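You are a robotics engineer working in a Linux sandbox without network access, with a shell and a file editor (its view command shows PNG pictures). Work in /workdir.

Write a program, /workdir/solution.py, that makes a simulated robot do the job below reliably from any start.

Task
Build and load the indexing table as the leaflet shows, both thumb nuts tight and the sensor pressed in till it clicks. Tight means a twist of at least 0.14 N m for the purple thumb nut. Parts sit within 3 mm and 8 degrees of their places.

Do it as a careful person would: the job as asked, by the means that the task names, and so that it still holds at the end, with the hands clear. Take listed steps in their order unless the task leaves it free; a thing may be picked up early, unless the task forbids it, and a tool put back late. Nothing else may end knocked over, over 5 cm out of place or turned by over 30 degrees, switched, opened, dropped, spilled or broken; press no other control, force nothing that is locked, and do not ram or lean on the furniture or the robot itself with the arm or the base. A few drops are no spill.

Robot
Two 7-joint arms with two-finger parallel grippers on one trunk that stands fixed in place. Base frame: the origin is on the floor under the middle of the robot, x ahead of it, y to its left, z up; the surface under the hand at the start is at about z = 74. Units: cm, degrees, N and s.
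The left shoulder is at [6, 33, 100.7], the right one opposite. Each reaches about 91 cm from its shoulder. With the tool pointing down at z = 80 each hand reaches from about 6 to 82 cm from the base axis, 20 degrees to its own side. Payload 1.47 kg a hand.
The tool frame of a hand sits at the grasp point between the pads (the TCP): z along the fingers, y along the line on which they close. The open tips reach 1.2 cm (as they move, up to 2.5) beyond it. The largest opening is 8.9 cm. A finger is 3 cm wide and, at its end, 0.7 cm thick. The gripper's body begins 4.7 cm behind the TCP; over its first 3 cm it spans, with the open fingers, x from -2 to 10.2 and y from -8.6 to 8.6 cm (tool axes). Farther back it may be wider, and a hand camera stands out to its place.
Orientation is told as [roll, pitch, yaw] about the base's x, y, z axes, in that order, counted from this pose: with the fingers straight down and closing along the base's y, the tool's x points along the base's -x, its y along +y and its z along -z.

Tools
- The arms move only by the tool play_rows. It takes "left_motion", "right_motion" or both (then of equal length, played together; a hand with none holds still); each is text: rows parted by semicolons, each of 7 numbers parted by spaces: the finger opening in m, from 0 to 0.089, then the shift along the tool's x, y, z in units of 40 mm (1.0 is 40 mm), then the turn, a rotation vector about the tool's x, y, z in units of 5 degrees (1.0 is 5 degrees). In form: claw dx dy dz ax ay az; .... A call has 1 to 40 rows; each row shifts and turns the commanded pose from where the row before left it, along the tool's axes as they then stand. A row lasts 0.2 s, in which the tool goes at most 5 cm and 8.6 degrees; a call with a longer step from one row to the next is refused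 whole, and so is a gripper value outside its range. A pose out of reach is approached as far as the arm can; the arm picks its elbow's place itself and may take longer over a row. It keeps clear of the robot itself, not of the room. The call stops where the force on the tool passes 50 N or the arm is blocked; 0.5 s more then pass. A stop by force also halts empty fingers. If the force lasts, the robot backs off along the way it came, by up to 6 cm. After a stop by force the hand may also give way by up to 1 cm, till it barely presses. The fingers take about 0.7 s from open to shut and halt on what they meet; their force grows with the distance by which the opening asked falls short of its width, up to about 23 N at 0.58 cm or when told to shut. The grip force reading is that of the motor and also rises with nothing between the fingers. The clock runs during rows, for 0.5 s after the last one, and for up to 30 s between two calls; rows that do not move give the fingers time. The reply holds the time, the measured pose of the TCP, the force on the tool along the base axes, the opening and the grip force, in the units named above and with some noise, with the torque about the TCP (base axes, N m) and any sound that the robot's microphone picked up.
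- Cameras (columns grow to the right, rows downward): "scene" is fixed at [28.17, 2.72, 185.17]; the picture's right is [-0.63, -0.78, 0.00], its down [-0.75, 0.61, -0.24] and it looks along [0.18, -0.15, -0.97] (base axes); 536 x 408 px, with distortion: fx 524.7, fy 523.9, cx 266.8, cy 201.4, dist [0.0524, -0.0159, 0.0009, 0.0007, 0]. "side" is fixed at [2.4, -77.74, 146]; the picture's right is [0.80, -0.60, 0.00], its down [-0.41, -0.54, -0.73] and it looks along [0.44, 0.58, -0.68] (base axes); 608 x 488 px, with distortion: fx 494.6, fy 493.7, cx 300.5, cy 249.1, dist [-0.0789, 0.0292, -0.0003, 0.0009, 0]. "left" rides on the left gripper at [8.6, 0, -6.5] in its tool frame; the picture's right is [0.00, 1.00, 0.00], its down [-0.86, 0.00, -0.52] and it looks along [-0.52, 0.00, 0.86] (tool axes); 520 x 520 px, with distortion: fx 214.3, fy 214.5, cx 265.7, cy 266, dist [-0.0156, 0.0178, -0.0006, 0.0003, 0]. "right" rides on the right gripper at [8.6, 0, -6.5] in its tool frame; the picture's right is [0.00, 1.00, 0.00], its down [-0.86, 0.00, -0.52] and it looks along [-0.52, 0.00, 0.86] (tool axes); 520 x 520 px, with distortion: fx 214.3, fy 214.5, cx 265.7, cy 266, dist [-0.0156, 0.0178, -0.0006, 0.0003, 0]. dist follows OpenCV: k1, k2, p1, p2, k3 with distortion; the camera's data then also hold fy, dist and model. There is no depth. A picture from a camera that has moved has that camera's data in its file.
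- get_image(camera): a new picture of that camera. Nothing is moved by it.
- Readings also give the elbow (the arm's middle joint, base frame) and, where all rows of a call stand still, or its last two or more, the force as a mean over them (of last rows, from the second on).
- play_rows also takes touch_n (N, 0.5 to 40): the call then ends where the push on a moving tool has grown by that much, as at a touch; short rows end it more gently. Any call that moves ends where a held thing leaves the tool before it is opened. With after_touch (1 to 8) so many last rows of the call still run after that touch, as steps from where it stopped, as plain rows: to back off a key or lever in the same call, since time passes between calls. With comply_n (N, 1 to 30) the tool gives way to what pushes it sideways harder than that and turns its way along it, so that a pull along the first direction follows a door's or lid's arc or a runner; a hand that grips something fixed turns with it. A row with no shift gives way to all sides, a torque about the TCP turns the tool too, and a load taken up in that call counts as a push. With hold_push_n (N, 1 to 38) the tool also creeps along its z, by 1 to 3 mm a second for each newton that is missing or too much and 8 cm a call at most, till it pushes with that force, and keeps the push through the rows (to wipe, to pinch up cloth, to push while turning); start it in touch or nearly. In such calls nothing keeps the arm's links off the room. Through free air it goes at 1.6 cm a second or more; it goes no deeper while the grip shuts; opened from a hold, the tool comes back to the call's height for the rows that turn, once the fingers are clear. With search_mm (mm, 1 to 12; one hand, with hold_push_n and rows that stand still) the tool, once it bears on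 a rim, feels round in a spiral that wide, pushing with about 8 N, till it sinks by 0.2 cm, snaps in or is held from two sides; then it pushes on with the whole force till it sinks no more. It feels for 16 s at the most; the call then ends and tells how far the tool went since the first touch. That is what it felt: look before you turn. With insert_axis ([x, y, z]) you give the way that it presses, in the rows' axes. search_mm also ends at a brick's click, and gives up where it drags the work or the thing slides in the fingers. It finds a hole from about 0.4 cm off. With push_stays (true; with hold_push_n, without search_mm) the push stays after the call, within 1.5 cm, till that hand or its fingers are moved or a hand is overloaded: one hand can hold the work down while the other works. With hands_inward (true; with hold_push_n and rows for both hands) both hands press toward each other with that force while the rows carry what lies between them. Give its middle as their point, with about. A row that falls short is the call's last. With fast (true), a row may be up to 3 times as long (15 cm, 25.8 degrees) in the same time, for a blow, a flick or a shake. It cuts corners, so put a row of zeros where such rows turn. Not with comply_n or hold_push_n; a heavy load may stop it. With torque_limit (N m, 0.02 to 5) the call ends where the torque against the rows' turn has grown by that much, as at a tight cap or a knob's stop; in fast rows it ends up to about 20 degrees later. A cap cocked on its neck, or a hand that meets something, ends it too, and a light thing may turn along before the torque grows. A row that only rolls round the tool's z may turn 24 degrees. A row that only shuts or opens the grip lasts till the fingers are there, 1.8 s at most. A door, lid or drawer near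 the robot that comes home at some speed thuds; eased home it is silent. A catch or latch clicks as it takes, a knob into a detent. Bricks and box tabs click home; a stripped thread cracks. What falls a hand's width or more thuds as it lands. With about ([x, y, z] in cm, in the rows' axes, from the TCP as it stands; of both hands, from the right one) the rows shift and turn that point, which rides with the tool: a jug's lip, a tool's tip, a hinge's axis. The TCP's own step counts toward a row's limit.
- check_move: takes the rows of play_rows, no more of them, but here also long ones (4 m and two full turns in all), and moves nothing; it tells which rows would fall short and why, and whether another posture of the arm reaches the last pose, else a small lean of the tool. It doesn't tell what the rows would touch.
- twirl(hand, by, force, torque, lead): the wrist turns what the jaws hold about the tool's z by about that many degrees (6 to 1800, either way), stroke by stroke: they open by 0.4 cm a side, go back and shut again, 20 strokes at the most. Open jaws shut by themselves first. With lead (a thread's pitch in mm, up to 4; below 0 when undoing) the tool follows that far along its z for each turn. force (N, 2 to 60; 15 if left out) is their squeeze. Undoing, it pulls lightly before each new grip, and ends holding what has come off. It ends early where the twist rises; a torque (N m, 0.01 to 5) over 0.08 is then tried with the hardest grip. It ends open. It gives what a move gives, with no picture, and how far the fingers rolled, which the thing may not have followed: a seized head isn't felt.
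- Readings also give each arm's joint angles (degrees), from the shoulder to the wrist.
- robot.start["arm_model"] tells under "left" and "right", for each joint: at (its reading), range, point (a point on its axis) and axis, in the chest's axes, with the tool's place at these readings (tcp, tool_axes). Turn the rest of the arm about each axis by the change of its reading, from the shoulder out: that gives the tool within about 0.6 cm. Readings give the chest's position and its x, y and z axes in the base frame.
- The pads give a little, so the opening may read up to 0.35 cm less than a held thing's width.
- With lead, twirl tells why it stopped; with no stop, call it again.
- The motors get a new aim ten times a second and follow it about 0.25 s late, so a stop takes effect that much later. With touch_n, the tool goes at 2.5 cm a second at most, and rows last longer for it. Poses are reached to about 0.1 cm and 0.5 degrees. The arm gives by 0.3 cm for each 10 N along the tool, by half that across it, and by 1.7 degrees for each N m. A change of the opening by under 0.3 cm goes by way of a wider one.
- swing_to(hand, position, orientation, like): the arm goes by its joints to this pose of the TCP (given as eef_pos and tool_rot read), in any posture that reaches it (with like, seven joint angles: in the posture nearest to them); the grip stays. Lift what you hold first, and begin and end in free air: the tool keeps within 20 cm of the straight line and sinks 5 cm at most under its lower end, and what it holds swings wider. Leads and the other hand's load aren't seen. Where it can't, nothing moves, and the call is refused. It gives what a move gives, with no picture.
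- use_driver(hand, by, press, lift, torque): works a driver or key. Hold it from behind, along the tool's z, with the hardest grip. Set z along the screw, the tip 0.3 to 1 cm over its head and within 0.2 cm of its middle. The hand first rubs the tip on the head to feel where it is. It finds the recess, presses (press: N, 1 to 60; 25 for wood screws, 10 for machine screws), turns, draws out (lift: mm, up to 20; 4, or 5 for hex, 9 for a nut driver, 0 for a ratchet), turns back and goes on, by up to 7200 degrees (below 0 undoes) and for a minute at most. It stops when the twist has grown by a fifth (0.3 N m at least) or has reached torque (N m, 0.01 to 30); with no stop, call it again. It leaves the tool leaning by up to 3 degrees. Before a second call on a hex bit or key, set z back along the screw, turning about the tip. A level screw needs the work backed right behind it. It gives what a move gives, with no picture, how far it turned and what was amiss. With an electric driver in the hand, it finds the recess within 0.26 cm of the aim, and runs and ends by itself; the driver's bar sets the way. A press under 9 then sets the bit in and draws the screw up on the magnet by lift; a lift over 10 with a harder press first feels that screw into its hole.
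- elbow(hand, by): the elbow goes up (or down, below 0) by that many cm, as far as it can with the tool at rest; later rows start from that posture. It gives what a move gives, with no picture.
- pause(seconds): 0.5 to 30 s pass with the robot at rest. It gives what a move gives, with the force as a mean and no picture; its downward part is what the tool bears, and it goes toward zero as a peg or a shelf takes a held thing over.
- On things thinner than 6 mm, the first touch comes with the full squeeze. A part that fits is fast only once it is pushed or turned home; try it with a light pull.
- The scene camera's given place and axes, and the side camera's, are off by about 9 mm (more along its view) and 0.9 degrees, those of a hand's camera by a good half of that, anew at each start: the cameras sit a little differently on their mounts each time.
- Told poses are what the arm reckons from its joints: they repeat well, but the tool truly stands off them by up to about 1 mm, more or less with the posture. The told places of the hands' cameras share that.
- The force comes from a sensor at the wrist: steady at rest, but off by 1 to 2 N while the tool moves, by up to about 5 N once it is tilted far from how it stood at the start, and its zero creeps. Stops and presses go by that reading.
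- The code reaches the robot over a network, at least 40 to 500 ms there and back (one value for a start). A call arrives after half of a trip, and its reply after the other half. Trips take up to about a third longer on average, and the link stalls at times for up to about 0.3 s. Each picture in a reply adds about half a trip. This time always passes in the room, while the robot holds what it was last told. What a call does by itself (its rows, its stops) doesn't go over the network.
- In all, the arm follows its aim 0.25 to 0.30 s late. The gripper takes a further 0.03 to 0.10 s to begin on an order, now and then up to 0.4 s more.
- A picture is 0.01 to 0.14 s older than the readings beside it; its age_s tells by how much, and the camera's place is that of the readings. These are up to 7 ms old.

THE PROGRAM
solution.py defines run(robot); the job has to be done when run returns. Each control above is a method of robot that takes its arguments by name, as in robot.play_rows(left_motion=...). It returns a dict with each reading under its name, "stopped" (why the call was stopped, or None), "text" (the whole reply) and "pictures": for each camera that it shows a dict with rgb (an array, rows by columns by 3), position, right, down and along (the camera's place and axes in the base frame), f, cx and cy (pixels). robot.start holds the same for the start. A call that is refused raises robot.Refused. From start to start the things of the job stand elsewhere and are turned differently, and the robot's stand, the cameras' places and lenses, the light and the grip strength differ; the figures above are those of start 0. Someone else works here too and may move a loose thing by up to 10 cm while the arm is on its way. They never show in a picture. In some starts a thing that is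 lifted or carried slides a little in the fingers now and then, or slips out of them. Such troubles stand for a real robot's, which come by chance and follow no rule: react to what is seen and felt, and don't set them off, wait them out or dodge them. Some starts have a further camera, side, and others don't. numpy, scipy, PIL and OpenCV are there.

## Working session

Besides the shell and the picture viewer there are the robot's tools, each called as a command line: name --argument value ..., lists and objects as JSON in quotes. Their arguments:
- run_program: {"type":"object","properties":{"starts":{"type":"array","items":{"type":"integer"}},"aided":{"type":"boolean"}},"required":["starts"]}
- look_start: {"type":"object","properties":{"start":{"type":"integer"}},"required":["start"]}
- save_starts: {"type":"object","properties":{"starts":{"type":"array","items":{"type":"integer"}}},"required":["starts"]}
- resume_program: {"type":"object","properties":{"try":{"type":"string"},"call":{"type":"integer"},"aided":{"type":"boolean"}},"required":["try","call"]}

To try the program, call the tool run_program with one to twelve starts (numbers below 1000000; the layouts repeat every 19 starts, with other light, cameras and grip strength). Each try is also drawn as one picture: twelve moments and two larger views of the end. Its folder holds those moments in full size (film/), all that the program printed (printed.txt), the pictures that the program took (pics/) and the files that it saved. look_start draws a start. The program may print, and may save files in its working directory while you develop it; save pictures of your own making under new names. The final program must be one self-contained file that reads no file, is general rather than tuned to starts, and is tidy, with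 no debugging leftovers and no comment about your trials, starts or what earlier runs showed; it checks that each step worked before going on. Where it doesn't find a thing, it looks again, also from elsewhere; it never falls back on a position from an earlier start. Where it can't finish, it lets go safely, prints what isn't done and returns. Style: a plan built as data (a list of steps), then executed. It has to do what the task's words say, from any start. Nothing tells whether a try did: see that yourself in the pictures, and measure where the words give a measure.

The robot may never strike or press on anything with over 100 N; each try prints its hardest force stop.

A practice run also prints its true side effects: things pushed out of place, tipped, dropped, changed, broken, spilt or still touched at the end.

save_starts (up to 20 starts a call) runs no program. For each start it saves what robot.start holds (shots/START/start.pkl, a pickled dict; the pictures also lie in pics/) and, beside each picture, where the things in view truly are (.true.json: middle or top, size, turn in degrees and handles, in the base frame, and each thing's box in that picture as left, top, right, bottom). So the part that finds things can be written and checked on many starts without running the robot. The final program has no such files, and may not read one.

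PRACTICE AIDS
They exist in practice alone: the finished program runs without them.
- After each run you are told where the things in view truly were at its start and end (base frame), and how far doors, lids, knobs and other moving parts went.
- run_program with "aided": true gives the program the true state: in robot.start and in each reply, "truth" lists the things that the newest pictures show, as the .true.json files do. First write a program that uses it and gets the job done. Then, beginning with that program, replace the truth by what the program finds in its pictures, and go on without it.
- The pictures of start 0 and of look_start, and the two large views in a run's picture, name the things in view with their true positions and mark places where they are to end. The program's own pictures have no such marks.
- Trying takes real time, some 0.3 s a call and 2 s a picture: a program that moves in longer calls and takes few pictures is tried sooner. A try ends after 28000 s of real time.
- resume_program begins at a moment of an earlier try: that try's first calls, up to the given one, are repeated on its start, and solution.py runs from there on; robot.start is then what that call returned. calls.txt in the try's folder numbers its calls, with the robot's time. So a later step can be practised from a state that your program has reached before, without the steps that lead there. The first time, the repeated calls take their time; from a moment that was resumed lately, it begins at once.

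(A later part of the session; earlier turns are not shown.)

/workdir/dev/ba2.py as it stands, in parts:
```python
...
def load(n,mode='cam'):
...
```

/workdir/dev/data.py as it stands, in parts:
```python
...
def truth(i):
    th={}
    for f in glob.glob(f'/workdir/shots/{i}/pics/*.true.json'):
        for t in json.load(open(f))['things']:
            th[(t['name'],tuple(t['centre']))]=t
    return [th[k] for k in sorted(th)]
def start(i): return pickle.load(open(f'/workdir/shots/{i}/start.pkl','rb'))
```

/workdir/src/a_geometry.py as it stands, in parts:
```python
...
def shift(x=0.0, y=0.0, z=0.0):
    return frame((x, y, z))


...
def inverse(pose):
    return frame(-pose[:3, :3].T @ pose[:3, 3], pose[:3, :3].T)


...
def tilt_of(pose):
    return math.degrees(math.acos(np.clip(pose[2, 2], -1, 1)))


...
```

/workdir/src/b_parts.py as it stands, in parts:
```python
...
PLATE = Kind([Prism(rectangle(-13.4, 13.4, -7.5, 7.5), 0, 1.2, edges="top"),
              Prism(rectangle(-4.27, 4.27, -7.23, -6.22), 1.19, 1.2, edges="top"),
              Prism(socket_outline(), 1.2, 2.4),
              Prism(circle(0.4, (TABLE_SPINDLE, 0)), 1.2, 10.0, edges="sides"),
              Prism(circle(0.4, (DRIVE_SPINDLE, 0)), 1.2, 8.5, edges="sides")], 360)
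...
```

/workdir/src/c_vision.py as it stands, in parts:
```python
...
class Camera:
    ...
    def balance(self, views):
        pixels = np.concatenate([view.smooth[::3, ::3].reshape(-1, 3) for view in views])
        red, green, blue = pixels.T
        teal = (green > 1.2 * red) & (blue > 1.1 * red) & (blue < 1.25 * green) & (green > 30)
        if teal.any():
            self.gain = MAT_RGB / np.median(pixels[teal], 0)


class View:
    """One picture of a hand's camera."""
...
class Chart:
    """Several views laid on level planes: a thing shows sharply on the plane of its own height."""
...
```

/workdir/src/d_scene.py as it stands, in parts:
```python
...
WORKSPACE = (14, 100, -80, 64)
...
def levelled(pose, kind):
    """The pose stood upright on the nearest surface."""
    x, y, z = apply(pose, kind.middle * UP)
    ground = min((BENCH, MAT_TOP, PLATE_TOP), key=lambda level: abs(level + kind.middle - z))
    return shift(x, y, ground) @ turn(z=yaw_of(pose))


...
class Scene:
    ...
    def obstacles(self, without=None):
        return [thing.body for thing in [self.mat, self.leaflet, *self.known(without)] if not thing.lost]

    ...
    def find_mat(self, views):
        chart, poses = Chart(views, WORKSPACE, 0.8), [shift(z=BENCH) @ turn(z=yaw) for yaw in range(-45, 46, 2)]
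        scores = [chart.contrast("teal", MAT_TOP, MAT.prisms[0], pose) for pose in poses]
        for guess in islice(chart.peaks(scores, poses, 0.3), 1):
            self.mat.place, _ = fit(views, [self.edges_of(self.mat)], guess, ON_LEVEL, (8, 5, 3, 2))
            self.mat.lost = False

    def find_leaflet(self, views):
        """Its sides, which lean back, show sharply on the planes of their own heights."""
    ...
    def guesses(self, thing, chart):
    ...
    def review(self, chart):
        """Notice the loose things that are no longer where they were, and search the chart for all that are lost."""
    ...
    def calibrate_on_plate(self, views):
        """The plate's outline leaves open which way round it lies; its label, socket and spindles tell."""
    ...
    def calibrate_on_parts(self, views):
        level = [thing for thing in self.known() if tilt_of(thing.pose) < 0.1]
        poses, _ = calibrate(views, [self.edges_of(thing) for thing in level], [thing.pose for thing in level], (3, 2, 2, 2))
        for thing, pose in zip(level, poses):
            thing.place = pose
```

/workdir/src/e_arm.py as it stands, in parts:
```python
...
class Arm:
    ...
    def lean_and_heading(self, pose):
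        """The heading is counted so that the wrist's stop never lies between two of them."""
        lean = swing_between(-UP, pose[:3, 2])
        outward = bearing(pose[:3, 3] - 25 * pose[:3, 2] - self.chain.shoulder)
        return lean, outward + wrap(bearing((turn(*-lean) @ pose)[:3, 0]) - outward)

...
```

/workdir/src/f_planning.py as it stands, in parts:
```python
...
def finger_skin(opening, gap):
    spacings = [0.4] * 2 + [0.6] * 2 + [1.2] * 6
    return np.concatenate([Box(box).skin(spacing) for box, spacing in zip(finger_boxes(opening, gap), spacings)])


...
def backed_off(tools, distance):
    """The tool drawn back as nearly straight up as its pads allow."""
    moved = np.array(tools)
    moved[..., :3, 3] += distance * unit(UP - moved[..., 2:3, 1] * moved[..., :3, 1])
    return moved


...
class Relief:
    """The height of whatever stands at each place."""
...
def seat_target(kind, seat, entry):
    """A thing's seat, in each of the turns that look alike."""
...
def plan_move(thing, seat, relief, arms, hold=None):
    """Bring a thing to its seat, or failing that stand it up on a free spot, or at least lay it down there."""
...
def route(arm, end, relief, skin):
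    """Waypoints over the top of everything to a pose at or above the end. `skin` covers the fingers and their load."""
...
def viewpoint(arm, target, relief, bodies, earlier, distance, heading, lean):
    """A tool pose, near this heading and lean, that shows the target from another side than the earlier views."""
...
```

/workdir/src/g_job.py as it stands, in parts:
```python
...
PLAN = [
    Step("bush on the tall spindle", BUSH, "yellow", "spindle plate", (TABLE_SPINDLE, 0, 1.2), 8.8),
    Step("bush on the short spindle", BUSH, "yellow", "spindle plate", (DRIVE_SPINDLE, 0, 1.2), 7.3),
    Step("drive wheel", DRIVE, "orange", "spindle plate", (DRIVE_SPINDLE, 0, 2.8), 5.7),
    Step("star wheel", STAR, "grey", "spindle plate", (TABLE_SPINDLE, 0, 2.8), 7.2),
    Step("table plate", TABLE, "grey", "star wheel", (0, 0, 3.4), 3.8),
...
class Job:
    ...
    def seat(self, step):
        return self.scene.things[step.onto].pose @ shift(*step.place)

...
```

```bash
cd /workdir; cat src/g_job.py dev/debug.py
```

```text
# ---------------------------------------------------------------- the plan

# Each step puts one part `onto` another, at a `place` in that one's frame. From `entry` above its seat on,
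# the part is guided by a spindle or a hole. `fasten` names what has to be done to it there.
Step = namedtuple("Step", "name kind colour onto place entry fasten", defaults=[None])
PLAN = [
    Step("bush on the tall spindle", BUSH, "yellow", "spindle plate", (TABLE_SPINDLE, 0, 1.2), 8.8),
    Step("bush on the short spindle", BUSH, "yellow", "spindle plate", (DRIVE_SPINDLE, 0, 1.2), 7.3),
    Step("drive wheel", DRIVE, "orange", "spindle plate", (DRIVE_SPINDLE, 0, 2.8), 5.7),
    Step("star wheel", STAR, "grey", "spindle plate", (TABLE_SPINDLE, 0, 2.8), 7.2),
    Step("table plate", TABLE, "grey", "star wheel", (0, 0, 3.4), 3.8),
    Step("nut on the tall spindle", NUT, "purple", "spindle plate", (TABLE_SPINDLE, 0, 8.8), 1.2, "tighten"),
    Step("nut on the short spindle", NUT, "purple", "spindle plate", (DRIVE_SPINDLE, 0, 7.3), 1.2, "tighten"),
    Step("cup by the sensor", CUP, "blue", "table plate", (*SENSOR_NEST, 0.1), 0.7),
    Step("cup at the back", CUP, "blue", "table plate", (*BACK_NEST, 0.1), 0.7),
    Step("cup by the label", CUP, "blue", "table plate", (*LABEL_NEST, 0.1), 0.7),
    Step("cup by the drive wheel", CUP, "blue", "table plate", (*DRIVE_NEST, 0.1), 0.7),
    Step("red slug", SLUG, "red", "cup by the sensor", (0, 0, 1.1), 1.2),
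    Step("black slug", SLUG, "black", "cup by the label", (0, 0, 1.1), 1.2),
    Step("yellow slug", SLUG, "yellow", "cup at the back", (0, 0, 1.1), 1.2),
    Step("sensor", SENSOR, "green", "spindle plate", (SOCKET, 0, 1.2), 1.2, "press_home"),
]
SURVEY = [(50, 36, 90), (42, 30, 150), (50, 20, -90)]   # x, y and heading of the left hand; mirrored for the right
CALIBRATION = [(-20, 0), (-135, -15), (135, 28), (80, -20)]   # heading, from straight out, and lean
THREAD_PITCH, THREAD_START = 1.25, 0.85   # mm; cm above the nut's seat
TIGHT, TIGHTENING = 0.16, 0.22   # N m
ATTEMPTS = 9


# ---------------------------------------------------------------- doing the job

class Job:
    def __init__(self, robot):
        self.arms = [Arm(robot, "left"), Arm(robot, "right")]
        self.arm = self.arms[0]   # the one at work; the other is parked
        self.scene = Scene([Thing(step.name, step.kind, step.colour) for step in PLAN])
        self.move = self.held = None   # the move under way, and its thing's pose in the tool's frame

    # ---- getting about

    def use(self, arm):
        if arm is not self.arm or abs(arm.joints[2]) > 50:
            self.travel(self.arm.ready, WIDE_OPEN)
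            if arm is not self.arm:
                self.arm.swing(self.arm.parked)
            self.arm = arm
            arm.swing(arm.ready)

    def travel(self, end, opening=None):
        """Go up, across and down to a pose; the fingers open or close on the way across."""
        arm, load = self.arm, self.move and self.move.thing
        skin = finger_skin(round(opening or arm.opening, 1), 0)
        if load:
            points = apply(self.held, np.concatenate([prism.skin[::25] for prism in load.kind.prisms]))
            skin = np.r_[skin, points, points + UP]
        first, *waypoints = route(arm, end, Relief(self.scene.obstacles(load)), skin)
        if opening and apply(arm.aim, skin)[:, 2].min() < SAFE_HEIGHT - 1.5:
            arm.move(first)
        arm.claw = opening or arm.claw
        above = shift(z=min(waypoints[-1][2, 3] - end[2, 3], 6)) @ end
        if arm.chain.solve(above)[1][0] < 0:
            above = end
        arm.move(first, *waypoints, above, pace=0.7 if load else 1.0)
        if above[2, 3] > end[2, 3] + 0.01 and arm.feel(end, 7, 0.5):
            raise Trouble("something is in the way")

    def rise(self):
        """Draw the hand up till it, and what it holds, is clear of the things."""
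        arm, points = self.arm, finger_skin(round(self.arm.opening, 1), 0)
        if self.move:
            points = np.r_[points, apply(self.held, self.move.thing.kind.corners)]
        height = SAFE_HEIGHT - apply(arm.aim, points)[:, 2].min()
        if height > 0:
            clear = backed_off(arm.aim, min(height, 3))
            poses = np.array([shift(z=more) @ clear for more in spaced(0, max(height - 3, 0), 1)])
            arm.move(clear, poses[max(np.sum(arm.chain.solve(poses)[1] > 0) - 1, 0)], pace=0.4)

    # ---- looking

    def survey(self):
        """Look over the whole bench with both hands, learn how their cameras sit and find the things."""
        scene, views = self.scene, []
        for arm in self.arms:
            self.arms[1 - self.arms.index(arm)].swing(self.arms[1 - self.arms.index(arm)].parked)
            self.arm, own = arm, []
            for x, y, heading in SURVEY:
                arm.swing(hand_pose((x, y * arm.side - 8, 106), heading * arm.side))
                own.append(arm.look())
            arm.camera.balance(own)
            views += own
        scene.find_mat(views)
        scene.find_leaflet(views)
        guess = next(scene.guesses(scene.plate, Chart(views, WORKSPACE, 0.5)), None)
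        if scene.mat.lost or guess is None:
            raise Trouble("the mat and the spindle plate were not found")
        scene.plate.place = levelled(guess, PLATE)
        for arm in self.arms[::-1]:
            self.use(arm)
            outward = bearing(scene.plate.middle - arm.chain.shoulder)
            views += [self.look_at(scene.plate.middle, [], 24, outward + heading * arm.side, lean)
                      for heading, lean in CALIBRATION]
        scene.calibrate_on_plate(views)
        if scene.plate.lost:
            raise Trouble("the spindle plate was not recognised")
        scene.find_mat(views)
        scene.find_leaflet(views)
        scene.review(Chart(views, WORKSPACE))
        scene.calibrate_on_parts(views)

    def look_at(self, point, earlier, distance, heading=None, lean=0):
        arm = self.arm
        heading = arm.lean_and_heading(arm.aim)[1] if heading is None else heading
        around = [thing.body for thing in self.scene.known() if np.linalg.norm(thing.middle - point) > 1]
        relief = Relief(self.scene.obstacles(self.move and self.move.thing))
        self.travel(viewpoint(arm, point, relief, around, earlier, distance, heading, lean), None if self.move else WIDE_OPEN)
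        return arm.look()

    def look_around(self, point, distance):
        """A chart of a place from three sides."""
        if not self.move:
            self.use(min(self.arms, key=lambda arm: abs(np.linalg.norm((point - arm.chain.shoulder)[:2]) - 45)
                         - 10 * (arm is self.arm)))
        views = []
        for _ in range(3):
            views.append(self.look_at(point, views, distance))
        return Chart(views, np.repeat(point[:2], 2) + distance * np.array([-1, 1, -1, 1]))

    def locate(self, thing):
        """Measure a thing from close by. If it is not where it was last seen, search the bench from there outward."""
        scene, distance = self.scene, 19 + max(thing.kind.radius - 2, 0)
        last = (scene.mat if thing.place is None else thing).middle
        spots = apply(scene.mat.pose, lattice((-10, 16), np.linspace(-45, 45, 4), [0]))
        for point in [last, *sorted(spots, key=lambda spot: np.linalg.norm(spot - last))]:
            chart = self.look_around(point, distance if point is last else 27)
            if scene.find(thing, chart) and np.linalg.norm(thing.middle - point) > 4:
                chart = self.look_around(thing.middle, distance)
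                scene.find(thing, chart)
            if not thing.lost:
                scene.review(chart)
                return
        raise Missing(f"the {thing.name} was not found")

    def sight_load(self, view):
        """Measure how the thing sits in the fingers: it may have slid down, or even swung."""
        thing = self.move.thing
        guess, edges = view.tool @ self.held, [self.scene.edges_of(thing, [each.body for each in self.scene.assembly()])]
        pose, support = best_fit(fit([view], edges, shift(z=-slid) @ guess, (0.02, 0.02, 1, 0.3, 0.3, 0.5), (6, 4, 3, 2, 2))
                                 for slid in (0, 0.5, 1))
        self.note("load", (pose - guess)[:3, 3], rotation_vector(pose @ inverse(guess)), support) #DEBUG
        if support < 0.5:
            swung = (turned_about(shift(z=-slid) @ guess, apply(view.tool, 1.5 * UP), angle * view.tool[:3, 1])
                     for slid in (0, 0.7) for angle in (-30, -15, 0, 15, 30))
            other = best_fit(fit([view], edges, each, (0.1, 0.1, 0.5, 2, 2, 2), (9, 6, 4, 3, 2, 2)) for each in swung)
            self.note(" swung", (other[0] - guess)[:3, 3], rotation_vector(other[0] @ inverse(guess)), other[1]) #DEBUG
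            pose, support = other if other[1] > support + 0.15 else (pose, support)
        if support > 0.3:
            self.held = inverse(view.tool) @ pose

    def sight_assembly(self, view):
        """Measure where the spindle plate stands, and how the wheels on it are turned."""
        scene, load = self.scene, [(self.move.thing.kind.prisms, view.tool @ self.held)] if self.move else []
        pose, support = fit([view], [scene.edges_of(scene.plate, load)], scene.plate.pose, ON_LEVEL, (6, 4, 3, 2, 2))
        self.note("plate", (pose - scene.plate.pose)[:3, 3], yaw_of(pose), support) #DEBUG
        if support < 0.35:
            self.locate(scene.plate)
            raise Trouble("the spindle plate has moved")
        scene.plate.place = pose
        for wheel in scene.assembly():
            if wheel.kind.wheel and not any(other.base is wheel and other.kind.wheel for other in scene.assembly()):
                edges = scene.edges_of(wheel, load + [other.body for other in scene.assembly(wheel)])
                pose, support = fit([view], [edges], wheel.pose, (0.05, 0.05, FIXED, FIXED, FIXED, 1), (6, 4, 3, 2))
                if support > 0.45:
                    wheel.place = wheel.place @ turn(z=yaw_of(inverse(wheel.pose) @ pose))
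                self.note(" ", wheel.name, yaw_of(inverse(scene.plate.pose) @ wheel.pose), support) #DEBUG

    def seat(self, step):
        return self.scene.things[step.onto].pose @ shift(*step.place)

    def sits(self, step, pose, height=0.0):
        """Whether a part with this pose is on its seat, or at most that height above it."""
        offset = inverse(self.seat(step)) @ pose
        x, y, z = apply(offset, step.kind.middle * UP) - step.kind.middle * UP
        return (math.hypot(x, y) < 0.4 and -0.6 < z < height + 0.45 and tilt_of(offset) < 8
                and abs(wrap(yaw_of(offset), step.kind.period)) < 8)

    def seen_seated(self, step, views):
        thing = self.scene.things[step.name]
        edges = self.scene.edges_of(thing, [other.body for other in self.scene.assembly(thing)])
        pose, support = fit(views, [edges], self.seat(step), (0.1, 0.1, 0.3, 1, 1, 3), (5, 3, 2, 2))
        self.note("seated", (inverse(self.seat(step)) @ pose)[:3, 3], rotation_vector(inverse(self.seat(step)) @ pose), support) #DEBUG
        return support > 0.4 and self.sits(step, pose)

    # ---- handling

    def take(self, move):
        """Close the fingers on a thing, after a last look at it."""
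        arm, thing = move.arm, move.thing
        self.use(arm)
        self.travel(backed_off(move.pick.tool, 4), move.width + 2 * move.pick.gap)
        edges = [self.scene.edges_of(thing, [other.body for other in self.scene.known(thing)])]
        view = arm.look()
        pose, support = fit([view], edges, thing.pose, (0.3, 0.3, FIXED, FIXED, FIXED, 0.3), (5, 3, 2, 2))
        self.note("last look", (pose - thing.pose)[:3, 3], support, thing.colour_seen([view])) #DEBUG
        if support < 0.3 or thing.colour_seen([view]) < 0.15:
            raise Trouble(f"the {thing.name} has moved")
        tool = pose @ move.grasp
        arm.move(backed_off(tool, 3.5))
        if arm.feel(tool, 5, 0.3) and not arm.near(tool, 0.3, 5):
            raise Trouble(f"the fingers met something at the {thing.name}")
        arm.grip(move.width - 1)
        if abs(arm.opening - move.width) > 0.4:
            arm.grip(move.width + 2 * move.pick.gap)
            raise Trouble(f"the fingers did not close on the {thing.name}")
        view = arm.look()
        guess = shift(z=tool[2, 3] - view.tool[2, 3]) @ view.tool @ inverse(move.grasp)
        pose, support = fit([view], edges, guess, (0.2, 0.2, FIXED, 0.1, 0.1, 0.5), (5, 3, 2, 2))
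        self.note("gripped", arm.opening, (view.tool - tool)[:3, 3], (pose - guess)[:3, 3] @ tool[:3, :3], support) #DEBUG
        self.move, self.held = move, inverse(view.tool) @ (pose if support > 0.35 else guess)

    def let_go(self):
        move, self.move = self.move, None
        move.thing.place = self.arm.pose @ self.held
        self.arm.grip(move.width + 2 * min(move.place.gap, 0.6))
        self.rise()

    def set_down(self):
        """Put the thing in the fingers on the mat."""
        arm, move = self.arm, self.move
        self.travel(backed_off(move.place.tool, 3))
        if arm.feel(shift(z=move.place.lift - 0.1) @ move.place.tool, 4, 0.15) and not arm.near(move.place.tool, 1.3, 5):
            raise Trouble("something lies on the spot")
        self.let_go()
        if tilt_of(move.thing.pose) < 40:
            move.thing.place = levelled(move.thing.pose, move.thing.kind)

    def insert(self, step):
        """Lower the thing in the fingers onto its seat, feeling for the way in if it catches."""
        arm, move = self.arm, self.move
        turned = inverse(self.seat(step)) @ move.place.tool @ inverse(move.grasp)

        def tool_at(height):
            return self.seat(step) @ shift(z=height) @ turned @ inverse(self.held)

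        def lowest():
            slid = -(move.grasp @ self.held)[2, 3]
            return THREAD_START if step.kind is NUT else max(move.place.lift - slid, 0)

        def caught():
            self.note(" at", (inverse(self.seat(step)) @ arm.pose @ self.held)[:3, 3], lowest(), arm.reply["stopped"] and arm.reply["stopped"][:50]) #DEBUG
            return (inverse(self.seat(step)) @ arm.pose @ self.held)[2, 3] > lowest() + 0.25

        self.travel(tool_at(step.entry + 2))
        view = arm.look()
        self.sight_load(view)
        self.sight_assembly(view)
        if tilt_of(move.grasp @ self.held) > 8:
            raise Trouble(f"the {step.name} has swung in the fingers")
        arm.heard = ""
        arm.move(tool_at(step.entry + 1))
        arm.feel(tool_at(lowest() - 0.3), 4, max(step.entry / 34, 0.12))
        if caught():
            self.sight_load(arm.look())
        for _ in range(2):
            if caught():
                arm.play([arm.aim] * 5, hold_push_n=7, search_mm=3, insert_axis=(-arm.aim[2, :3]).tolist())
            if caught() and step.kind.wheel:
                axis = apply(arm.aim, self.held[:3, 3])
                arm.play([turned_about(arm.aim, axis, 4 * math.sin(phase) * UP) for phase in np.linspace(0, 2 * math.pi, 24)],
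                         hold_push_n=3)
        if caught():
            raise Trouble(f"the {step.name} does not go home")

    def tighten(self, step):
        """Run the nut down its thread, with the fingertips kept above the hub under it, and try the twist."""
        arm = self.arm
        lowest = self.seat(step)[2, 3] + tip_reach(NUT.widths[0]) + 0.3
        for _ in range(7):
            short = lowest + 0.2 * THREAD_PITCH - arm.aim[2, 3]
            if short > 0.1:
                arm.grip(NUT.widths[0] + 1)
                arm.move(shift(z=short) @ arm.aim)
            stiff = arm.twirl(720, TIGHTENING, THREAD_PITCH)
            self.note("twirl", arm.reply.get("fingers rolled"), arm.reply["stopped"], (inverse(self.seat(step)) @ arm.pose @ self.held)[:3, 3], arm.joints[6]) #DEBUG
            if stiff and self.seen_seated(step, [arm.look()]) and self.twist_borne() >= TIGHT:
                return
        self.let_go()
        raise Trouble(f"the {step.name} does not get tight")

    def twist_borne(self):
        arm = self.arm
        arm.grip(NUT.widths[0] + 1)
        unloaded = arm.twist
        arm.grip(0)
        arm.play([arm.aim @ turn(z=angle) for angle in np.arange(0.25, 10, 0.25)], torque_limit=TIGHTENING)
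        twist = unloaded - arm.twist
        self.note("twist", unloaded, twist, arm.reply["stopped"], arm.reply[arm.name + "_ft_force"]) #DEBUG
        stopped = arm.reply["stopped"] #DEBUG
        arm.grip(NUT.widths[0] + 1)
        return 1 if stopped else twist

    def press_home(self, step):
        arm = self.arm
        for force in (8, 14, 22):
            if "snap" not in arm.heard and "click" not in arm.heard:
                arm.play([arm.aim] * 10, hold_push_n=force)
                self.note("press", force, arm.heard) #DEBUG
                arm.play([shift(z=0.02 * force) @ arm.aim] * 2)
        if "snap" not in arm.heard and "click" not in arm.heard:
            raise Trouble(f"the {step.name} does not click")

    # ---- one step

    def choose_move(self, step):
        """How to get on with a step's part; if the fingers have no room at it, how to put a neighbour aside."""
        scene, thing = self.scene, self.scene.things[step.name]
        arms = sorted(self.arms, key=lambda arm: arm is not self.arm)
        for each in sorted(scene.loose(), key=lambda other: np.linalg.norm(other.middle - thing.middle))[:3]:
            seat = seat_target(step.kind, self.seat(step), step.entry) if each is thing else None
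            if each is not thing:
                self.locate(each)
            move = plan_move(each, seat, Relief(scene.obstacles(each)), arms)
            if move:
                return move
        raise Trouble(f"neither hand can get at the {step.name}")

    def replan(self, seat=None):
        """Choose anew where to bring the thing in the fingers."""
        thing = self.move.thing
        thing.place = self.arm.pose @ self.held
        hold = (0, self.move.width, inverse(self.held)[None])
        move = plan_move(thing, seat, Relief(self.scene.obstacles(thing)), [self.arm], hold)
        self.move = move._replace(pick=self.move.pick) if move else self.move._replace(place=self.move.pick, final=False)

    def recover(self):
        """After a mishap: note whether the thing is still in the fingers, and draw back."""
        arm = self.arm
        if self.move:
            arm.grip(arm.claw)
            if abs(arm.opening - self.move.width) > 0.5:
                thing, self.move = self.move.thing, None
                thing.place, thing.lost = levelled(arm.pose @ self.held, thing.kind), True
        self.rise()

    def attempt(self, step):
        """Take a step's part, or what is in its way, one move further. Tells whether the step is done."""
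        thing, in_place = self.scene.things[step.name], False
        if not self.move:
            self.locate(thing)
            if self.sits(step, thing.pose) and (thing.fast or not step.fasten):
                return True
            in_place = step.fasten and self.sits(step, thing.pose, step.entry)
            self.take(self.choose_move(step))
            if not in_place:
                self.arm.move(shift(z=3) @ self.arm.aim, pace=0.3)
        if not in_place and not self.move.final:
            self.set_down()
            return False
        if not in_place:
            self.insert(step)
        if step.fasten:
            getattr(self, step.fasten)(step)
            thing.fast = True
        self.let_go()
        return self.seen_seated(step, [self.arm.look()])

    def carry_out(self, step):
        thing, mishaps, reason = self.scene.things[step.name], 0, "it would not stay in place"
        for _ in range(ATTEMPTS):
            try:
                if self.attempt(step):
                    thing.base, thing.place = self.scene.things[step.onto], shift(*step.place)
                    return
            except Missing:
                raise
            except Trouble as trouble:
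                self.note("TROUBLE", trouble, self.arm.joints) #DEBUG
                reason = str(trouble)
                self.recover()
                mishaps = mishaps + 1 if self.move else 0
                if self.move:
                    self.replan(seat_target(step.kind, self.seat(step), step.entry) if mishaps % 2 else None)
        raise Trouble(reason)

    def withdraw(self):
        """Put down whatever is still held and take both hands out of the way."""
        try:
            if self.move:
                self.replan()
                self.set_down()
            self.travel(self.arm.ready, WIDE_OPEN)
            self.arm.swing(self.arm.parked)
        except Trouble as trouble:
            print(f"The {self.arm.name} hand could not withdraw: {trouble}.")

    def note(self, *things): pass #DEBUG


def run(robot):
    job, done = Job(robot), []
    try:
        job.survey()
        for step in PLAN:
            job.carry_out(step)
            done.append(step)
        print("The indexing table is built and loaded.")
    except Trouble as trouble:
        print(f"Stopped: {trouble}. Not done: {', '.join(step.name for step in PLAN if step not in done)}.")
    job.withdraw()


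# ================= development only
import pickle, time, sys
np.set_printoptions(precision=2, suppress=True, linewidth=200)
_LOG = open("log.txt", "w"); _T0 = time.time(); _PICS = []; _JOB = []; _SUM = []
def _note(self, *things):
    text = " ".join(str(np.round(t, 2)) if isinstance(t, (float, np.floating, np.ndarray)) else str(t) for t in things)
    _LOG.write(f"[{max(a.reply['time_s'] for a in self.arms):.0f} p{len(_PICS)}] {text}\n"); _LOG.flush()
    if things[0] == "TROUBLE": _SUM.append(f"[{self._step}: {str(things[1])[:70]}]")
Job.note = _note
def _state(job):
    return dict(things={t.name: (None if t.place is None else t.pose, t.lost, t.base and t.base.name) for t in [*job.scene.things.values(), job.scene.mat, job.scene.leaflet]},
                cams={a.name: (a.camera.correction, a.camera.gain) for a in job.arms}, held=job.held if job.move else None,
                load=job.move and job.move.thing.name, step=getattr(job, "_step", None), aim=job.arm.aim, joints=job.arm.joints)
def _wrap(cls, name, before=None, after=None):
    f = getattr(cls, name)
    def g(self, *a, **k):
        t = time.process_time()
        if before: before(self, *a)
        r = f(self, *a, **k)
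        if after: after(self, r, time.process_time() - t, *a)
        return r
    setattr(cls, name, g)
def _pic(arm, view, dt):
    _PICS.append(dict(arm=arm.name, opening=arm.opening, tag=sys._getframe(2).f_code.co_name, **_state(_JOB[0])))
    pickle.dump(_PICS, open("pics.pkl", "wb"))
def _begin(job, step):
    job._step = step.name; job.note("=====", step.name, round(time.time() - _T0))
_wrap(Job, "__init__", after=lambda job, *a: _JOB.append(job))
_wrap(Arm, "look", after=_pic)
_wrap(Job, "carry_out", before=_begin)
_wrap(Job, "survey", after=lambda job, *a: job.note("cams", job.scene.plate.merit, *[x for a in job.arms for x in (a.camera.correction[:3, 3], rotation_vector(a.camera.correction))], "leaflet lost" * job.scene.leaflet.lost))
_wrap(Scene, "find", after=lambda s, r, dt, t, c: _JOB[0].note("find", t.name, t.merit, *((t.middle, tilt_of(t.pose), yaw_of(t.pose)) if r else ("NO",)), dt))
_wrap(Job, "choose_move", after=lambda job, m, dt, s: job.note("move", m.thing.name, m.arm.name, "final" if m.final else "RELAY", m.cost, "pitch", round(180 - tilt_of(m.grasp)), "leans", round(180 - tilt_of(m.pick.tool)), round(180 - tilt_of(m.place.tool)), "gaps", m.pick.gap, m.place.gap, "lift", m.place.lift, "held", inverse(m.grasp)[:3, 3], dt))
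_run = run
def run(robot):
    try: _run(robot)
    finally: print(len(_PICS), "pictures", round(time.time() - _T0), "s", *_SUM)
```

```bash
cd /workdir/dev; cat lib.py data.py t.py; python -c "
import data
T=data.truth(0)
print(type(T))
import json
for t in (T if isinstance(T,list) else T.items()): print(t)
" | cut -c1-300; ls ../runs
```

```text
import glob,pickle,json,sys,time
for f in sorted(glob.glob('/workdir/src/*.py')): exec(compile(open(f).read(),f,'exec'))
np.set_printoptions(precision=2,suppress=True,linewidth=170)
def overlay(view,bodies,centre,w=60,out=400,others=(),text=''):
    x,y=view.project(np.array(centre,float)) if centre is not None else (260,260); s=out/(2*w)
    M=np.array([[s,0,out/2-s*x],[0,s,out/2-s*y]])
    im=cv2.warpAffine((255*(view.smooth[:,:,::-1]/255)**.8).astype('u1'),M,(out,out),flags=cv2.INTER_CUBIC)
    for i,(pr,pose) in enumerate(bodies):
        e=by_edges([(pr,np.eye(4))],[b for j,b in enumerate(bodies) if j!=i]+list(others))(view,pose,2)
        if not len(e.points): continue
        for p,o,wt in zip(view.project(e.points),e.offsets,e.weights):
            q=M@np.r_[p,1]; cv2.circle(im,(int(q[0]*16),int(q[1]*16)),16,(0,255,0) if abs(o)<1 and wt>.3 else (0,0,255),-1,cv2.LINE_AA,4)
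    im=im[::-1,::-1].copy(); cv2.putText(im,text,(3,14),0,.45,(0,255,255),1); return im
def grid(ims,cols,name='/tmp/a.png'):
    ims=list(ims)
    while len(ims)%cols: ims.append(ims[0]*0)
    cv2.imwrite(name,np.vstack([np.hstack(ims[i:i+cols]) for i in range(0,len(ims),cols)]))
KIND={'spindle plate':(PLATE,'grey'),'brass bush':(BUSH,'yellow'),'orange drive wheel':(DRIVE,'orange'),'white star wheel':(STAR,'grey'),'round table plate':(TABLE,'grey'),'blue nest cup':(CUP,'blue'),'red test slug':(SLUG,'red'),'black test slug':(SLUG,'black'),'yellow test slug':(SLUG,'yellow'),'purple thumb nut':(NUT,'purple'),'green-headed sensor':(SENSOR,'green')}
def true_pose(t):
    k=KIND[t['name']][0]
    off={DRIVE:(1.0,0),SENSOR:(.08,.15)}.get(k,(0,0))
    return shift(*t['centre'])@turn(z=t['yaw'])@shift(-off[0],-off[1],-t['size'][2]/2)
def centre_of(th):
    off={DRIVE:(1.0,0),SENSOR:(.08,.15)}.get(th.kind,(0,0))
    return apply(th.pose,[*off,th.kind.height/2])
def compare(th,T):
    c=[t for t in T if KIND.get(t['name'])==(th.kind,th.colour)]
    t=min(c,key=lambda t:np.linalg.norm(centre_of(th)-t['centre']))
    return centre_of(th)-t['centre'],tilt_of(th.pose),t['tilt'],(wrap(yaw_of(th.pose)-t['yaw'],th.kind.period) if th.kind.period>15 and t['tilt']<20 else 0)
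def load_pic(path,cams,opening=3):
    j=json.load(open(path[:-4]+'.json')); j['rgb']=cv2.imread(path)[:,:,::-1].copy()
    return View(j,cams['left' if 'left' in path else 'right'],opening)
import pickle, json, glob
def truth(i):
    th={}
    for f in glob.glob(f'/workdir/shots/{i}/pics/*.true.json'):
        for t in json.load(open(f))['things']:
            th[(t['name'],tuple(t['centre']))]=t
    return [th[k] for k in sorted(th)]
def start(i): return pickle.load(open(f'/workdir/shots/{i}/start.pkl','rb'))
from lib import *
import data
for n in map(int,sys.argv[1:]):
    S=pickle.load(open(f'/workdir/runs/007_start{n}/shots.pkl' if n!=8 else '/workdir/runs/006_start8/shots.pkl','rb'))
    cams={'left':Camera(),'right':Camera()}
    W={tag:[View(s,cams[s['arm']],s['width']) for s in S if s['tag']==tag] for tag in('survey','calib')}
    for c in cams.values(): c.balance([v for v in W['survey'] if v.camera is c])
    T=data.truth(n); sc=Scene([Thing(t['name']+str(i),*KIND[t['name']]) for i,t in enumerate(T) if 'spindle' not in t['name']])
    t0=time.time(); sc.find_mat(W['survey']); sc.find_leaflet(W['survey'])
    print(n,'mat',sc.mat.pose[:3,3],yaw_of(sc.mat.pose),'leaf',sc.leaflet.pose[:3,3],bearing(sc.leaflet.pose[:3,0]),time.time()-t0)
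    sc.plate.place=levelled(next(sc.guesses(sc.plate,Chart(W['survey'],WORKSPACE,.5))),PLATE); print(compare(sc.plate,T),time.time()-t0)
    V=W['survey']+W['calib']; sc.calibrate_on_plate(V); print(compare(sc.plate,T),sc.plate.merit,[(c.correction[:3,3],rotation_vector(c.correction)) for c in cams.values()],time.time()-t0)
    for v in V: del v.clear
    sc.find_mat(V); sc.find_leaflet(V)
    print(n,'mat',sc.mat.pose[:3,3],yaw_of(sc.mat.pose),'leaf',sc.leaflet.pose[:3,3],bearing(sc.leaflet.pose[:3,0]),time.time()-t0)
    ch=Chart(V,WORKSPACE)
    for th in sorted(sc.things.values(),key=lambda t:-t.kind.radius)[1:]:
        ok=sc.find(th,ch); print('  ',th.name,ok,round(getattr(th,'merit',0),2),*(np.round(x,2) for x in compare(th,T)) if ok else '',round(time.time()-t0,1))
    sc.calibrate_on_parts(V); print(compare(sc.plate,T),[(c.correction[:3,3],rotation_vector(c.correction)) for c in cams.values()],time.time()-t0)
    grid([overlay(v,[t.body for t in sc.known()+[sc.mat,sc.leaflet]],None,260,520) for v in W['survey']],3)
<class 'list'>
{'name': 'black test slug', 'centre': [34.6, -55.0, 75.5], 'size': [3.0, 3.0, 2.4], 'yaw': -176.0, 'tilt': 90, 'foot_top_z': [73.4, 77.6]}
{'name': 'blue nest cup', 'centre': [36.5, -23.2, 76.3], 'size': [3.7, 3.7, 2.3], 'yaw': -100.0, 'tilt': 0, 'foot_top_z': [75.2, 77.5], 'box': [30, 98, 77, 138]}
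{'name': 'blue nest cup', 'centre': [38.2, -15.8, 76.3], 'size': [3.7, 3.7, 2.3], 'yaw': -123.0, 'tilt': 0, 'foot_top_z': [75.2, 77.5], 'box': [102, 120, 139, 154]}
{'name': 'blue nest cup', 'centre': [65.8, -29.9, 75.6], 'size': [3.7, 3.7, 2.3], 'yaw': -168.0, 'tilt': 38, 'foot_top_z': [73.5, 77.6], 'box': [89, 289, 113, 304]}
{'name': 'blue nest cup', 'centre': [66.3, -24.2, 75.1], 'size': [3.7, 3.7, 2.3], 'yaw': 15.0, 'tilt': 0, 'foot_top_z': [74.0, 76.3], 'box': [119, 289, 142, 307]}
{'name': 'brass bush', 'centre': [33.6, -3.7, 76.0], 'size': [2.2, 2.1, 1.6], 'yaw': 148.0, 'tilt': 0, 'foot_top_z': [75.2, 76.8], 'box': [200, 81, 220, 107]}
{'name': 'brass bush', 'centre': [66.3, -3.1, 74.8], 'size': [2.2, 2.1, 1.6], 'yaw': -159.0, 'tilt': 0, 'foot_top_z': [74.0, 75.6], 'box': [228, 290, 241, 303]}
{'name': 'green-headed sensor', 'centre': [66.5, -38.8, 78.6], 'size': [2.2, 3.3, 9.2], 'yaw': -120.0, 'tilt': 0, 'foot_top_z': [74.0, 83.2], 'box': [12, 289, 71, 334]}
{'name': 'orange drive wheel', 'centre': [61.1, 13.5, 77.4], 'size': [11.4, 9.4, 4.5], 'yaw': -160.0, 'tilt': 0, 'foot_top_z': [75.2, 79.7], 'box': [295, 252, 346, 305]}
{'name': 'purple thumb nut', 'centre': [35.8, 10.9, 75.9], 'size': [2.5, 2.5, 1.5], 'yaw': -114.0, 'tilt': 0, 'foot_top_z': [75.2, 76.7], 'box': [316, 105, 338, 130]}
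{'name': 'purple thumb nut', 'centre': [39.1, 0.8, 75.9], 'size': [2.5, 2.5, 1.5], 'yaw': -76.0, 'tilt': 0, 'foot_top_z': [75.2, 76.7], 'box': [239, 135, 258, 157]}
{'name': 'red test slug', 'centre': [33.4, -45.2, 76.4], 'size': [3.0, 3.0, 2.4], 'yaw': -117.0, 'tilt': 0, 'foot_top_z': [75.2, 77.6]}
{'name': 'round table plate', 'centre': [48.9, -41.4, 76.5], 'size': [12.4, 12.4, 2.6], 'yaw': 39.0, 'tilt': 0, 'foot_top_z': [75.2, 77.8], 'box': [-3, 184, 33, 250]}
{'name': 'spindle plate', 'centre': [52.3, -11.4, 80.2], 'size': [26.8, 15.0, 10.0], 'yaw': -90.0, 'tilt': 0, 'foot_top_z': [75.2, 85.2], 'box': [77, 188, 259, 275]}
{'name': 'white star wheel', 'centre': [41.7, 27.7, 77.3], 'size': [10.0, 10.0, 4.2], 'yaw': 167.0, 'tilt': 0, 'foot_top_z': [75.2, 79.3], 'box': [393, 118, 492, 209]}
{'name': 'yellow test slug', 'centre': [34.9, -36.8, 76.4], 'size': [3.0, 3.0, 2.4], 'yaw': 51.0, 'tilt': 0, 'foot_top_z': [75.2, 77.6]}
002_start8
003_start0
004_start8
005_start8
006_start8
007_start0
007_start14
007_start7
008_start2
009_start18
009_start5
010_start5
011_start5
012_start5
013_start5
014_start5
```

```bash
cd /workdir/dev; cat > t2.py <<'E'
from lib import *
import data
class R: pass
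for n in map(int,sys.argv[1:]):
    S=pickle.load(open(f'/workdir/runs/007_start{n}/shots.pkl','rb'))
    r=R(); r.start=data.start(n); job=Job(r); sc=job.scene
    cams={a.name:a.camera for a in job.arms}
    W={tag:[View(s,cams[s['arm']],s['width']) for s in S if s['tag']==tag] for tag in('survey','calib')}
    for c in cams.values(): c.balance([v for v in W['survey'] if v.camera is c])
    T=data.truth(n)
    t0=time.time(); sc.find_mat(W['survey']); sc.find_leaflet(W['survey'])
    sc.plate.place=levelled(next(sc.guesses(sc.plate,Chart(W['survey'],WORKSPACE,.5))),PLATE)
    V=W['survey']+W['calib']; sc.calibrate_on_plate(V)
    sc.find_mat(V); sc.find_leaflet(V); sc.review(Chart(V,WORKSPACE)); sc.calibrate_on_parts(V)
    print('survey',time.time()-t0)
    for a in job.arms: a.aim=a.ready
    for step in PLAN:
        th=sc.things[step.name]
        for it in range(4):
            t0=time.time()
            rel=Relief(sc.obstacles(th))
            m=plan_move(th,seat_target(step.kind,job.seat(step),step.entry),rel,sorted(job.arms,key=lambda a:a is not job.arm))
            if not m: print(step.name,'NO MOVE'); break
            t1=time.time()
            print(step.name,th.middle,round(tilt_of(th.pose)),m.arm.name,'final' if m.final else 'RELAY',round(m.cost,2),'pitch',round(180-tilt_of(m.grasp)),'leans',round(180-tilt_of(m.pick.tool)),round(180-tilt_of(m.place.tool)),m.pick.gap,m.place.gap,round(m.place.lift,2),inverse(m.grasp)[:3,3],round(t1-t0,1),end=' ')
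            job.arm=m.arm
            try:
                vp=viewpoint(m.arm,th.middle,rel,[],[],19,m.arm.lean_and_heading(m.arm.aim)[1],0)
                for e in (vp,backed_off(m.pick.tool,4),backed_off(m.place.tool,4)):
                    w=route(m.arm,e,rel,finger_skin(4,0)); m.arm.aim=e; print(len(w),end=' ')
            except Trouble as e: print(e)
            print(round(time.time()-t1,1))
            if m.final: break
            th.place=m.place.tool@inverse(m.grasp)
            if tilt_of(th.pose)<40: th.place=levelled(th.pose,th.kind)
        th.base,th.place=sc.things[step.onto],shift(*step.place)
E
python t2.py 0 > /tmp/o0.txt 2>&1 & python t2.py 7 14; wait; cat /tmp/o0.txt
```

```text
survey 23.531333684921265
bush on the tall spindle [67.23 12.9  74.8 ] 0 left final 2.35 pitch 0 leans 0 0 0.9 0.9 1.6 [-0.  -0.   3.1] 1.1 2 2 2 0.4
bush on the short spindle [ 65.79 -17.89  74.76] 90 right RELAY 16.6 pitch 105 leans 15 15 0.9 0.9 -0.0 [-1.77 -0.    1.94] 2.6 2 2 2 0.3
bush on the short spindle [37.3 13.5 76.3] 90 right RELAY 10.66 pitch 75 leans 15 45 0.9 0.9 -0.0 [ 1.27 -0.    2.35] 1.8 2 4 4 0.4
bush on the short spindle [37.3 13.5 76. ] 0 right final 1.06 pitch 0 leans 0 0 0.9 0.9 0.4 [ 0.  -0.   2.8] 0.5 2 2 2 0.4
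drive wheel [59.06 28.39 75.5 ] 0 left final 1.45 pitch 0 leans 0 0 0.9 0.9 -0.0 [-0.   -0.    4.43] 3.9 2 2 2 0.4
star wheel [38.44 30.56 76.3 ] 0 left final 1.1 pitch 0 leans 0 0 0.9 0.9 -0.0 [-0.   -0.    4.26] 0.6 2 2 2 0.4
table plate [ 64.31 -40.71  75.6 ] 0 right final 1.32 pitch 0 leans 0 0 0.9 0.9 -0.0 [-0.   -0.    3.51] 0.6 2 2 2 0.4
nut on the tall spindle [66.15 17.62 74.75] 0 left final 4.09 pitch 0 leans 0 0 0.35 0.9 -0.0 [-0.   -0.    2.74] 0.7 2 2 2 0.4
nut on the short spindle [66.99 -1.13 74.75] 0 left final 5.08 pitch 0 leans 0 0 0.35 0.9 -0.0 [ 0.   -0.    2.74] 0.4 2 2 2 0.4
cup by the sensor [ 43.24 -48.08  75.29] 24 right final 2.0 pitch 0 leans 24 0 0.9 0.9 -0.0 [ 0.   -0.    3.42] 0.7 2 2 4 0.4
cup at the back [ 43.65 -34.18  76.1 ] 0 right final 0.83 pitch 0 leans 0 0 0.9 0.9 -0.0 [ 0.   -0.    3.42] 0.8 2 2 2 0.3
cup by the label [39.04  3.55 76.1 ] 0 right final 0.83 pitch 0 leans 0 0 0.9 0.9 -0.0 [ 0.   -0.    3.42] 0.7 2 2 2 0.3
cup by the drive wheel [ 36.63 -22.97  76.1 ] 0 right final 1.43 pitch 0 leans 0 0 0.9 0.9 -0.0 [-0.   -0.    3.42] 1.5 2 2 2 0.3
red slug [ 37.76 -42.4   76.4 ] 0 right final 1.93 pitch 0 leans 0 0 0.9 0.9 -0.0 [ 0.   -0.    3.92] 3.3 2 2 2 0.3
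black slug [ 51.66 -26.19  76.4 ] 0 right final 1.52 pitch 0 leans 0 0 0.9 0.9 -0.0 [ 0.   -0.    3.92] 4.0 2 2 2 0.3
yellow slug [ 33.48 -16.05  76.53] 3 right final 1.77 pitch 0 leans 3 0 0.9 0.9 -0.0 [ 0.   -0.    3.92] 4.0 2 2 2 0.3
sensor [ 71.99 -23.32  77.5 ] 75 right RELAY 14.48 pitch 90 leans 19 0 0.9 0.9 -0.0 [-4.8 -0.   1.4] 4.8 2 2 2 0.3
sensor [37.65 17.55 76.67] 90 right RELAY 9.42 pitch 45 leans 45 45 0.9 0.9 -0.0 [ 3.39 -0.    5.84] 2.3 2 4 4 0.4
sensor [38.2 13.5 83. ] 0 right final 0.27 pitch 0 leans 0 0 0.9 0.9 -0.0 [ 0.   -0.    8.72] 0.5 2 2 2 0.3
survey 18.591192483901978
bush on the tall spindle [ 66.13 -16.34  75.09] 88 right RELAY 15.45 pitch 105 leans 17 15 0.9 0.9 -0.0 [-1.27 -0.    1.79] 2.8 2 2 2 0.3
bush on the tall spindle [36.85  2.25 76.3 ] 90 right RELAY 10.66 pitch 75 leans 15 45 0.9 0.9 -0.0 [ 1.27 -0.    2.35] 1.4 2 4 2 0.3
bush on the tall spindle [36.85  3.15 76.  ] 0 right final 1.93 pitch 0 leans 0 0 0.9 0.9 1.9 [ 0.  -0.   2.8] 0.8 2 2 2 0.4
bush on the short spindle [40.   -7.46 76.  ] 0 right final 1.06 pitch 0 leans 0 0 0.9 0.9 0.4 [ 0.  -0.   2.8] 0.3 2 2 2 0.3
drive wheel [59.77 24.8  75.5 ] 0 left final 2.26 pitch 15 leans 15 15 0.9 0.9 -0.0 [-0.79 -0.    4.62] 11.0 2 2 2 0.4
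star wheel [43.08 18.61 76.3 ] 0 left final 0.85 pitch 0 leans 0 0 0.9 0.9 -0.0 [-0.   -0.    4.26] 0.5 2 2 2 0.3
table plate [ 64.96 -44.95  75.56] 11 right final 1.68 pitch 0 leans 11 0 0.9 0.9 -0.0 [ 0.   -0.    3.51] 0.5 2 2 2 0.3
nut on the tall spindle [ 40.98 -17.84  75.95] 0 right final 0.89 pitch 0 leans 0 0 0.9 0.9 -0.0 [ 0.   -0.    2.74] 0.2 2 2 2 0.4
nut on the short spindle [63.36 -9.23 75.95] 0 right final 1.52 pitch 0 leans 0 0 0.9 0.9 -0.0 [ 0.   -0.    3.04] 0.2 2 2 2 0.4
cup by the sensor [ 36.77 -40.54  76.1 ] 0 right final 1.54 pitch 0 leans 0 0 0.9 0.9 -0.0 [ 0.   -0.    3.42] 1.2 2 2 2 0.3
cup at the back [ 53.9  -51.64  76.1 ] 0 right final 0.83 pitch 0 leans 0 0 0.9 0.9 -0.0 [ 0.   -0.    3.42] 0.5 2 2 2 0.3
cup by the label [ 36.02 -19.73  76.1 ] 0 right final 1.31 pitch 0 leans 0 0 0.9 0.9 -0.0 [ 0.   -0.    3.42] 1.2 2 2 2 0.4
cup by the drive wheel [ 34.18 -12.15  76.1 ] 0 right final 0.87 pitch 0 leans 0 0 0.9 0.9 -0.0 [ 0.   -0.    3.42] 0.5 2 2 2 0.3
red slug [ 36.54 -50.78  76.4 ] 0 right final 1.52 pitch 0 leans 0 0 0.9 0.9 -0.0 [ 0.   -0.    3.92] 4.0 2 2 2 0.4
black slug [ 37.69 -34.79  78.09] 20 right final 2.44 pitch 0 leans 20 0 0.9 0.9 -0.0 [ 0.   -0.    3.92] 8.5 2 2 2 0.3
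yellow slug [ 35.04 -26.34  76.4 ] 0 right final 2.57 pitch 0 leans 0 0 0.9 0.9 -0.0 [ 0.   -0.    3.92] 3.3 2 2 2 0.3
sensor [70.39 -2.12 80.39] 49 right RELAY 9.48 pitch 45 leans 5 45 0.9 0.9 -0.0 [ 2.33 -0.    4.03] 3.1 2 2 2 0.3
sensor [37.3  10.35 83.  ] 0 right final 0.27 pitch 0 leans 0 0 0.9 0.9 -0.0 [ 0.   -0.    8.72] 0.4 2 2 2 0.3
/workdir/src/f_planning.py:112: RuntimeWarning: invalid value encountered in multiply
  needed = -np.array([np.min([0 * body, body] + [self.headroom(carried(each, finger_skin(width, gap)), margin) - 0.2
survey 25.98519229888916
bush on the tall spindle [66.4  -3.04 74.8 ] 0 left final 3.89 pitch 0 leans 0 0 0.9 0.9 1.9 [ 0.5 -0.   2.8] 1.3 2 2 2 0.2
bush on the short spindle [45.42 55.26 75.35] 64 left final 6.86 pitch 15 leans 49 15 0.9 0.6 1.07 [-0.79 -0.    2.32] 1.0 2 2 4 0.3
drive wheel [61.99 13.87 75.5 ] 0 left final 1.45 pitch 15 leans 15 15 0.9 0.9 -0.0 [-0.79 -0.    4.62] 7.9 2 2 2 0.2
star wheel [41.67 27.75 76.3 ] 0 left final 0.64 pitch 0 leans 0 0 0.9 0.9 -0.0 [ 0.   -0.    4.26] 0.5 2 2 2 0.3
table plate [ 49.09 -41.53  75.6 ] 0 right final 1.32 pitch 0 leans 0 0 0.9 0.9 -0.0 [ 0.   -0.    3.51] 0.6 2 2 2 0.4
nut on the tall spindle [39.09  0.82 75.95] 0 right final 0.89 pitch 0 leans 0 0 0.9 0.9 -0.0 [ 0.   -0.    2.74] 0.5 2 2 2 0.3
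nut on the short spindle [35.77 10.91 75.95] 0 right final 0.89 pitch 0 leans 0 0 0.9 0.9 -0.0 [ 0.   -0.    2.74] 0.2 2 2 2 0.3
cup by the sensor [ 65.8  -29.85  75.52] 39 right RELAY 8.79 pitch 45 leans 6 30 0.6 0.9 -0.0 [-0.56 -0.    3.13] 2.6 2 2 2 0.3
cup by the sensor [38.14  8.58 76.1 ] 0 right final 0.83 pitch 0 leans 0 0 0.9 0.9 -0.0 [ 0.   -0.    3.42] 0.6 2 2 2 0.3
cup at the back [ 36.57 -23.29  76.1 ] 0 right final 1.45 pitch 0 leans 0 0 0.9 0.9 -0.0 [-0.   -0.    3.42] 1.3 2 2 2 0.3
cup by the label [ 38.27 -15.84  76.1 ] 0 right final 0.83 pitch 0 leans 0 0 0.9 0.9 -0.0 [ 0.   -0.    3.42] 0.6 2 2 2 0.3
cup by the drive wheel [ 66.51 -24.24  74.9 ] 0 right final 1.88 pitch 0 leans 0 0 0.9 0.9 -0.0 [ 0.   -0.    3.87] 1.9 2 2 2 0.3
red slug [ 33.52 -45.4   76.4 ] 0 right final 2.49 pitch 0 leans 0 0 0.9 0.9 -0.0 [-0.   -0.    3.92] 4.0 2 2 2 0.3
black slug [ 34.72 -55.21  75.45] 88 right RELAY 9.08 pitch 60 leans 28 30 0.9 0.9 -0.0 [-1.04 -0.    2.57] 1.4 2 2 4 0.2
black slug [37.75  6.75 76.4 ] 0 right final 1.52 pitch 0 leans 0 0 0.9 0.9 -0.0 [ 0.   -0.    3.92] 3.3 2 2 2 0.2
yellow slug [ 35.01 -36.94  76.4 ] 0 right final 2.67 pitch 0 leans 0 0 0.9 0.9 -0.0 [-0.   -0.    3.92] 3.6 2 2 2 0.3
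sensor [ 66.69 -38.72  81.8 ] 0 right final 0.27 pitch 0 leans 0 0 0.9 0.9 -0.0 [ 0.   -0.    8.72] 1.5 2 2 2 0.2/workdir/src/f_planning.py:112: RuntimeWarning: invalid value encountered in multiply
  needed = -np.array([np.min([0 * body, body] + [self.headroom(carried(each, finger_skin(width, gap)), margin) - 0.2
```

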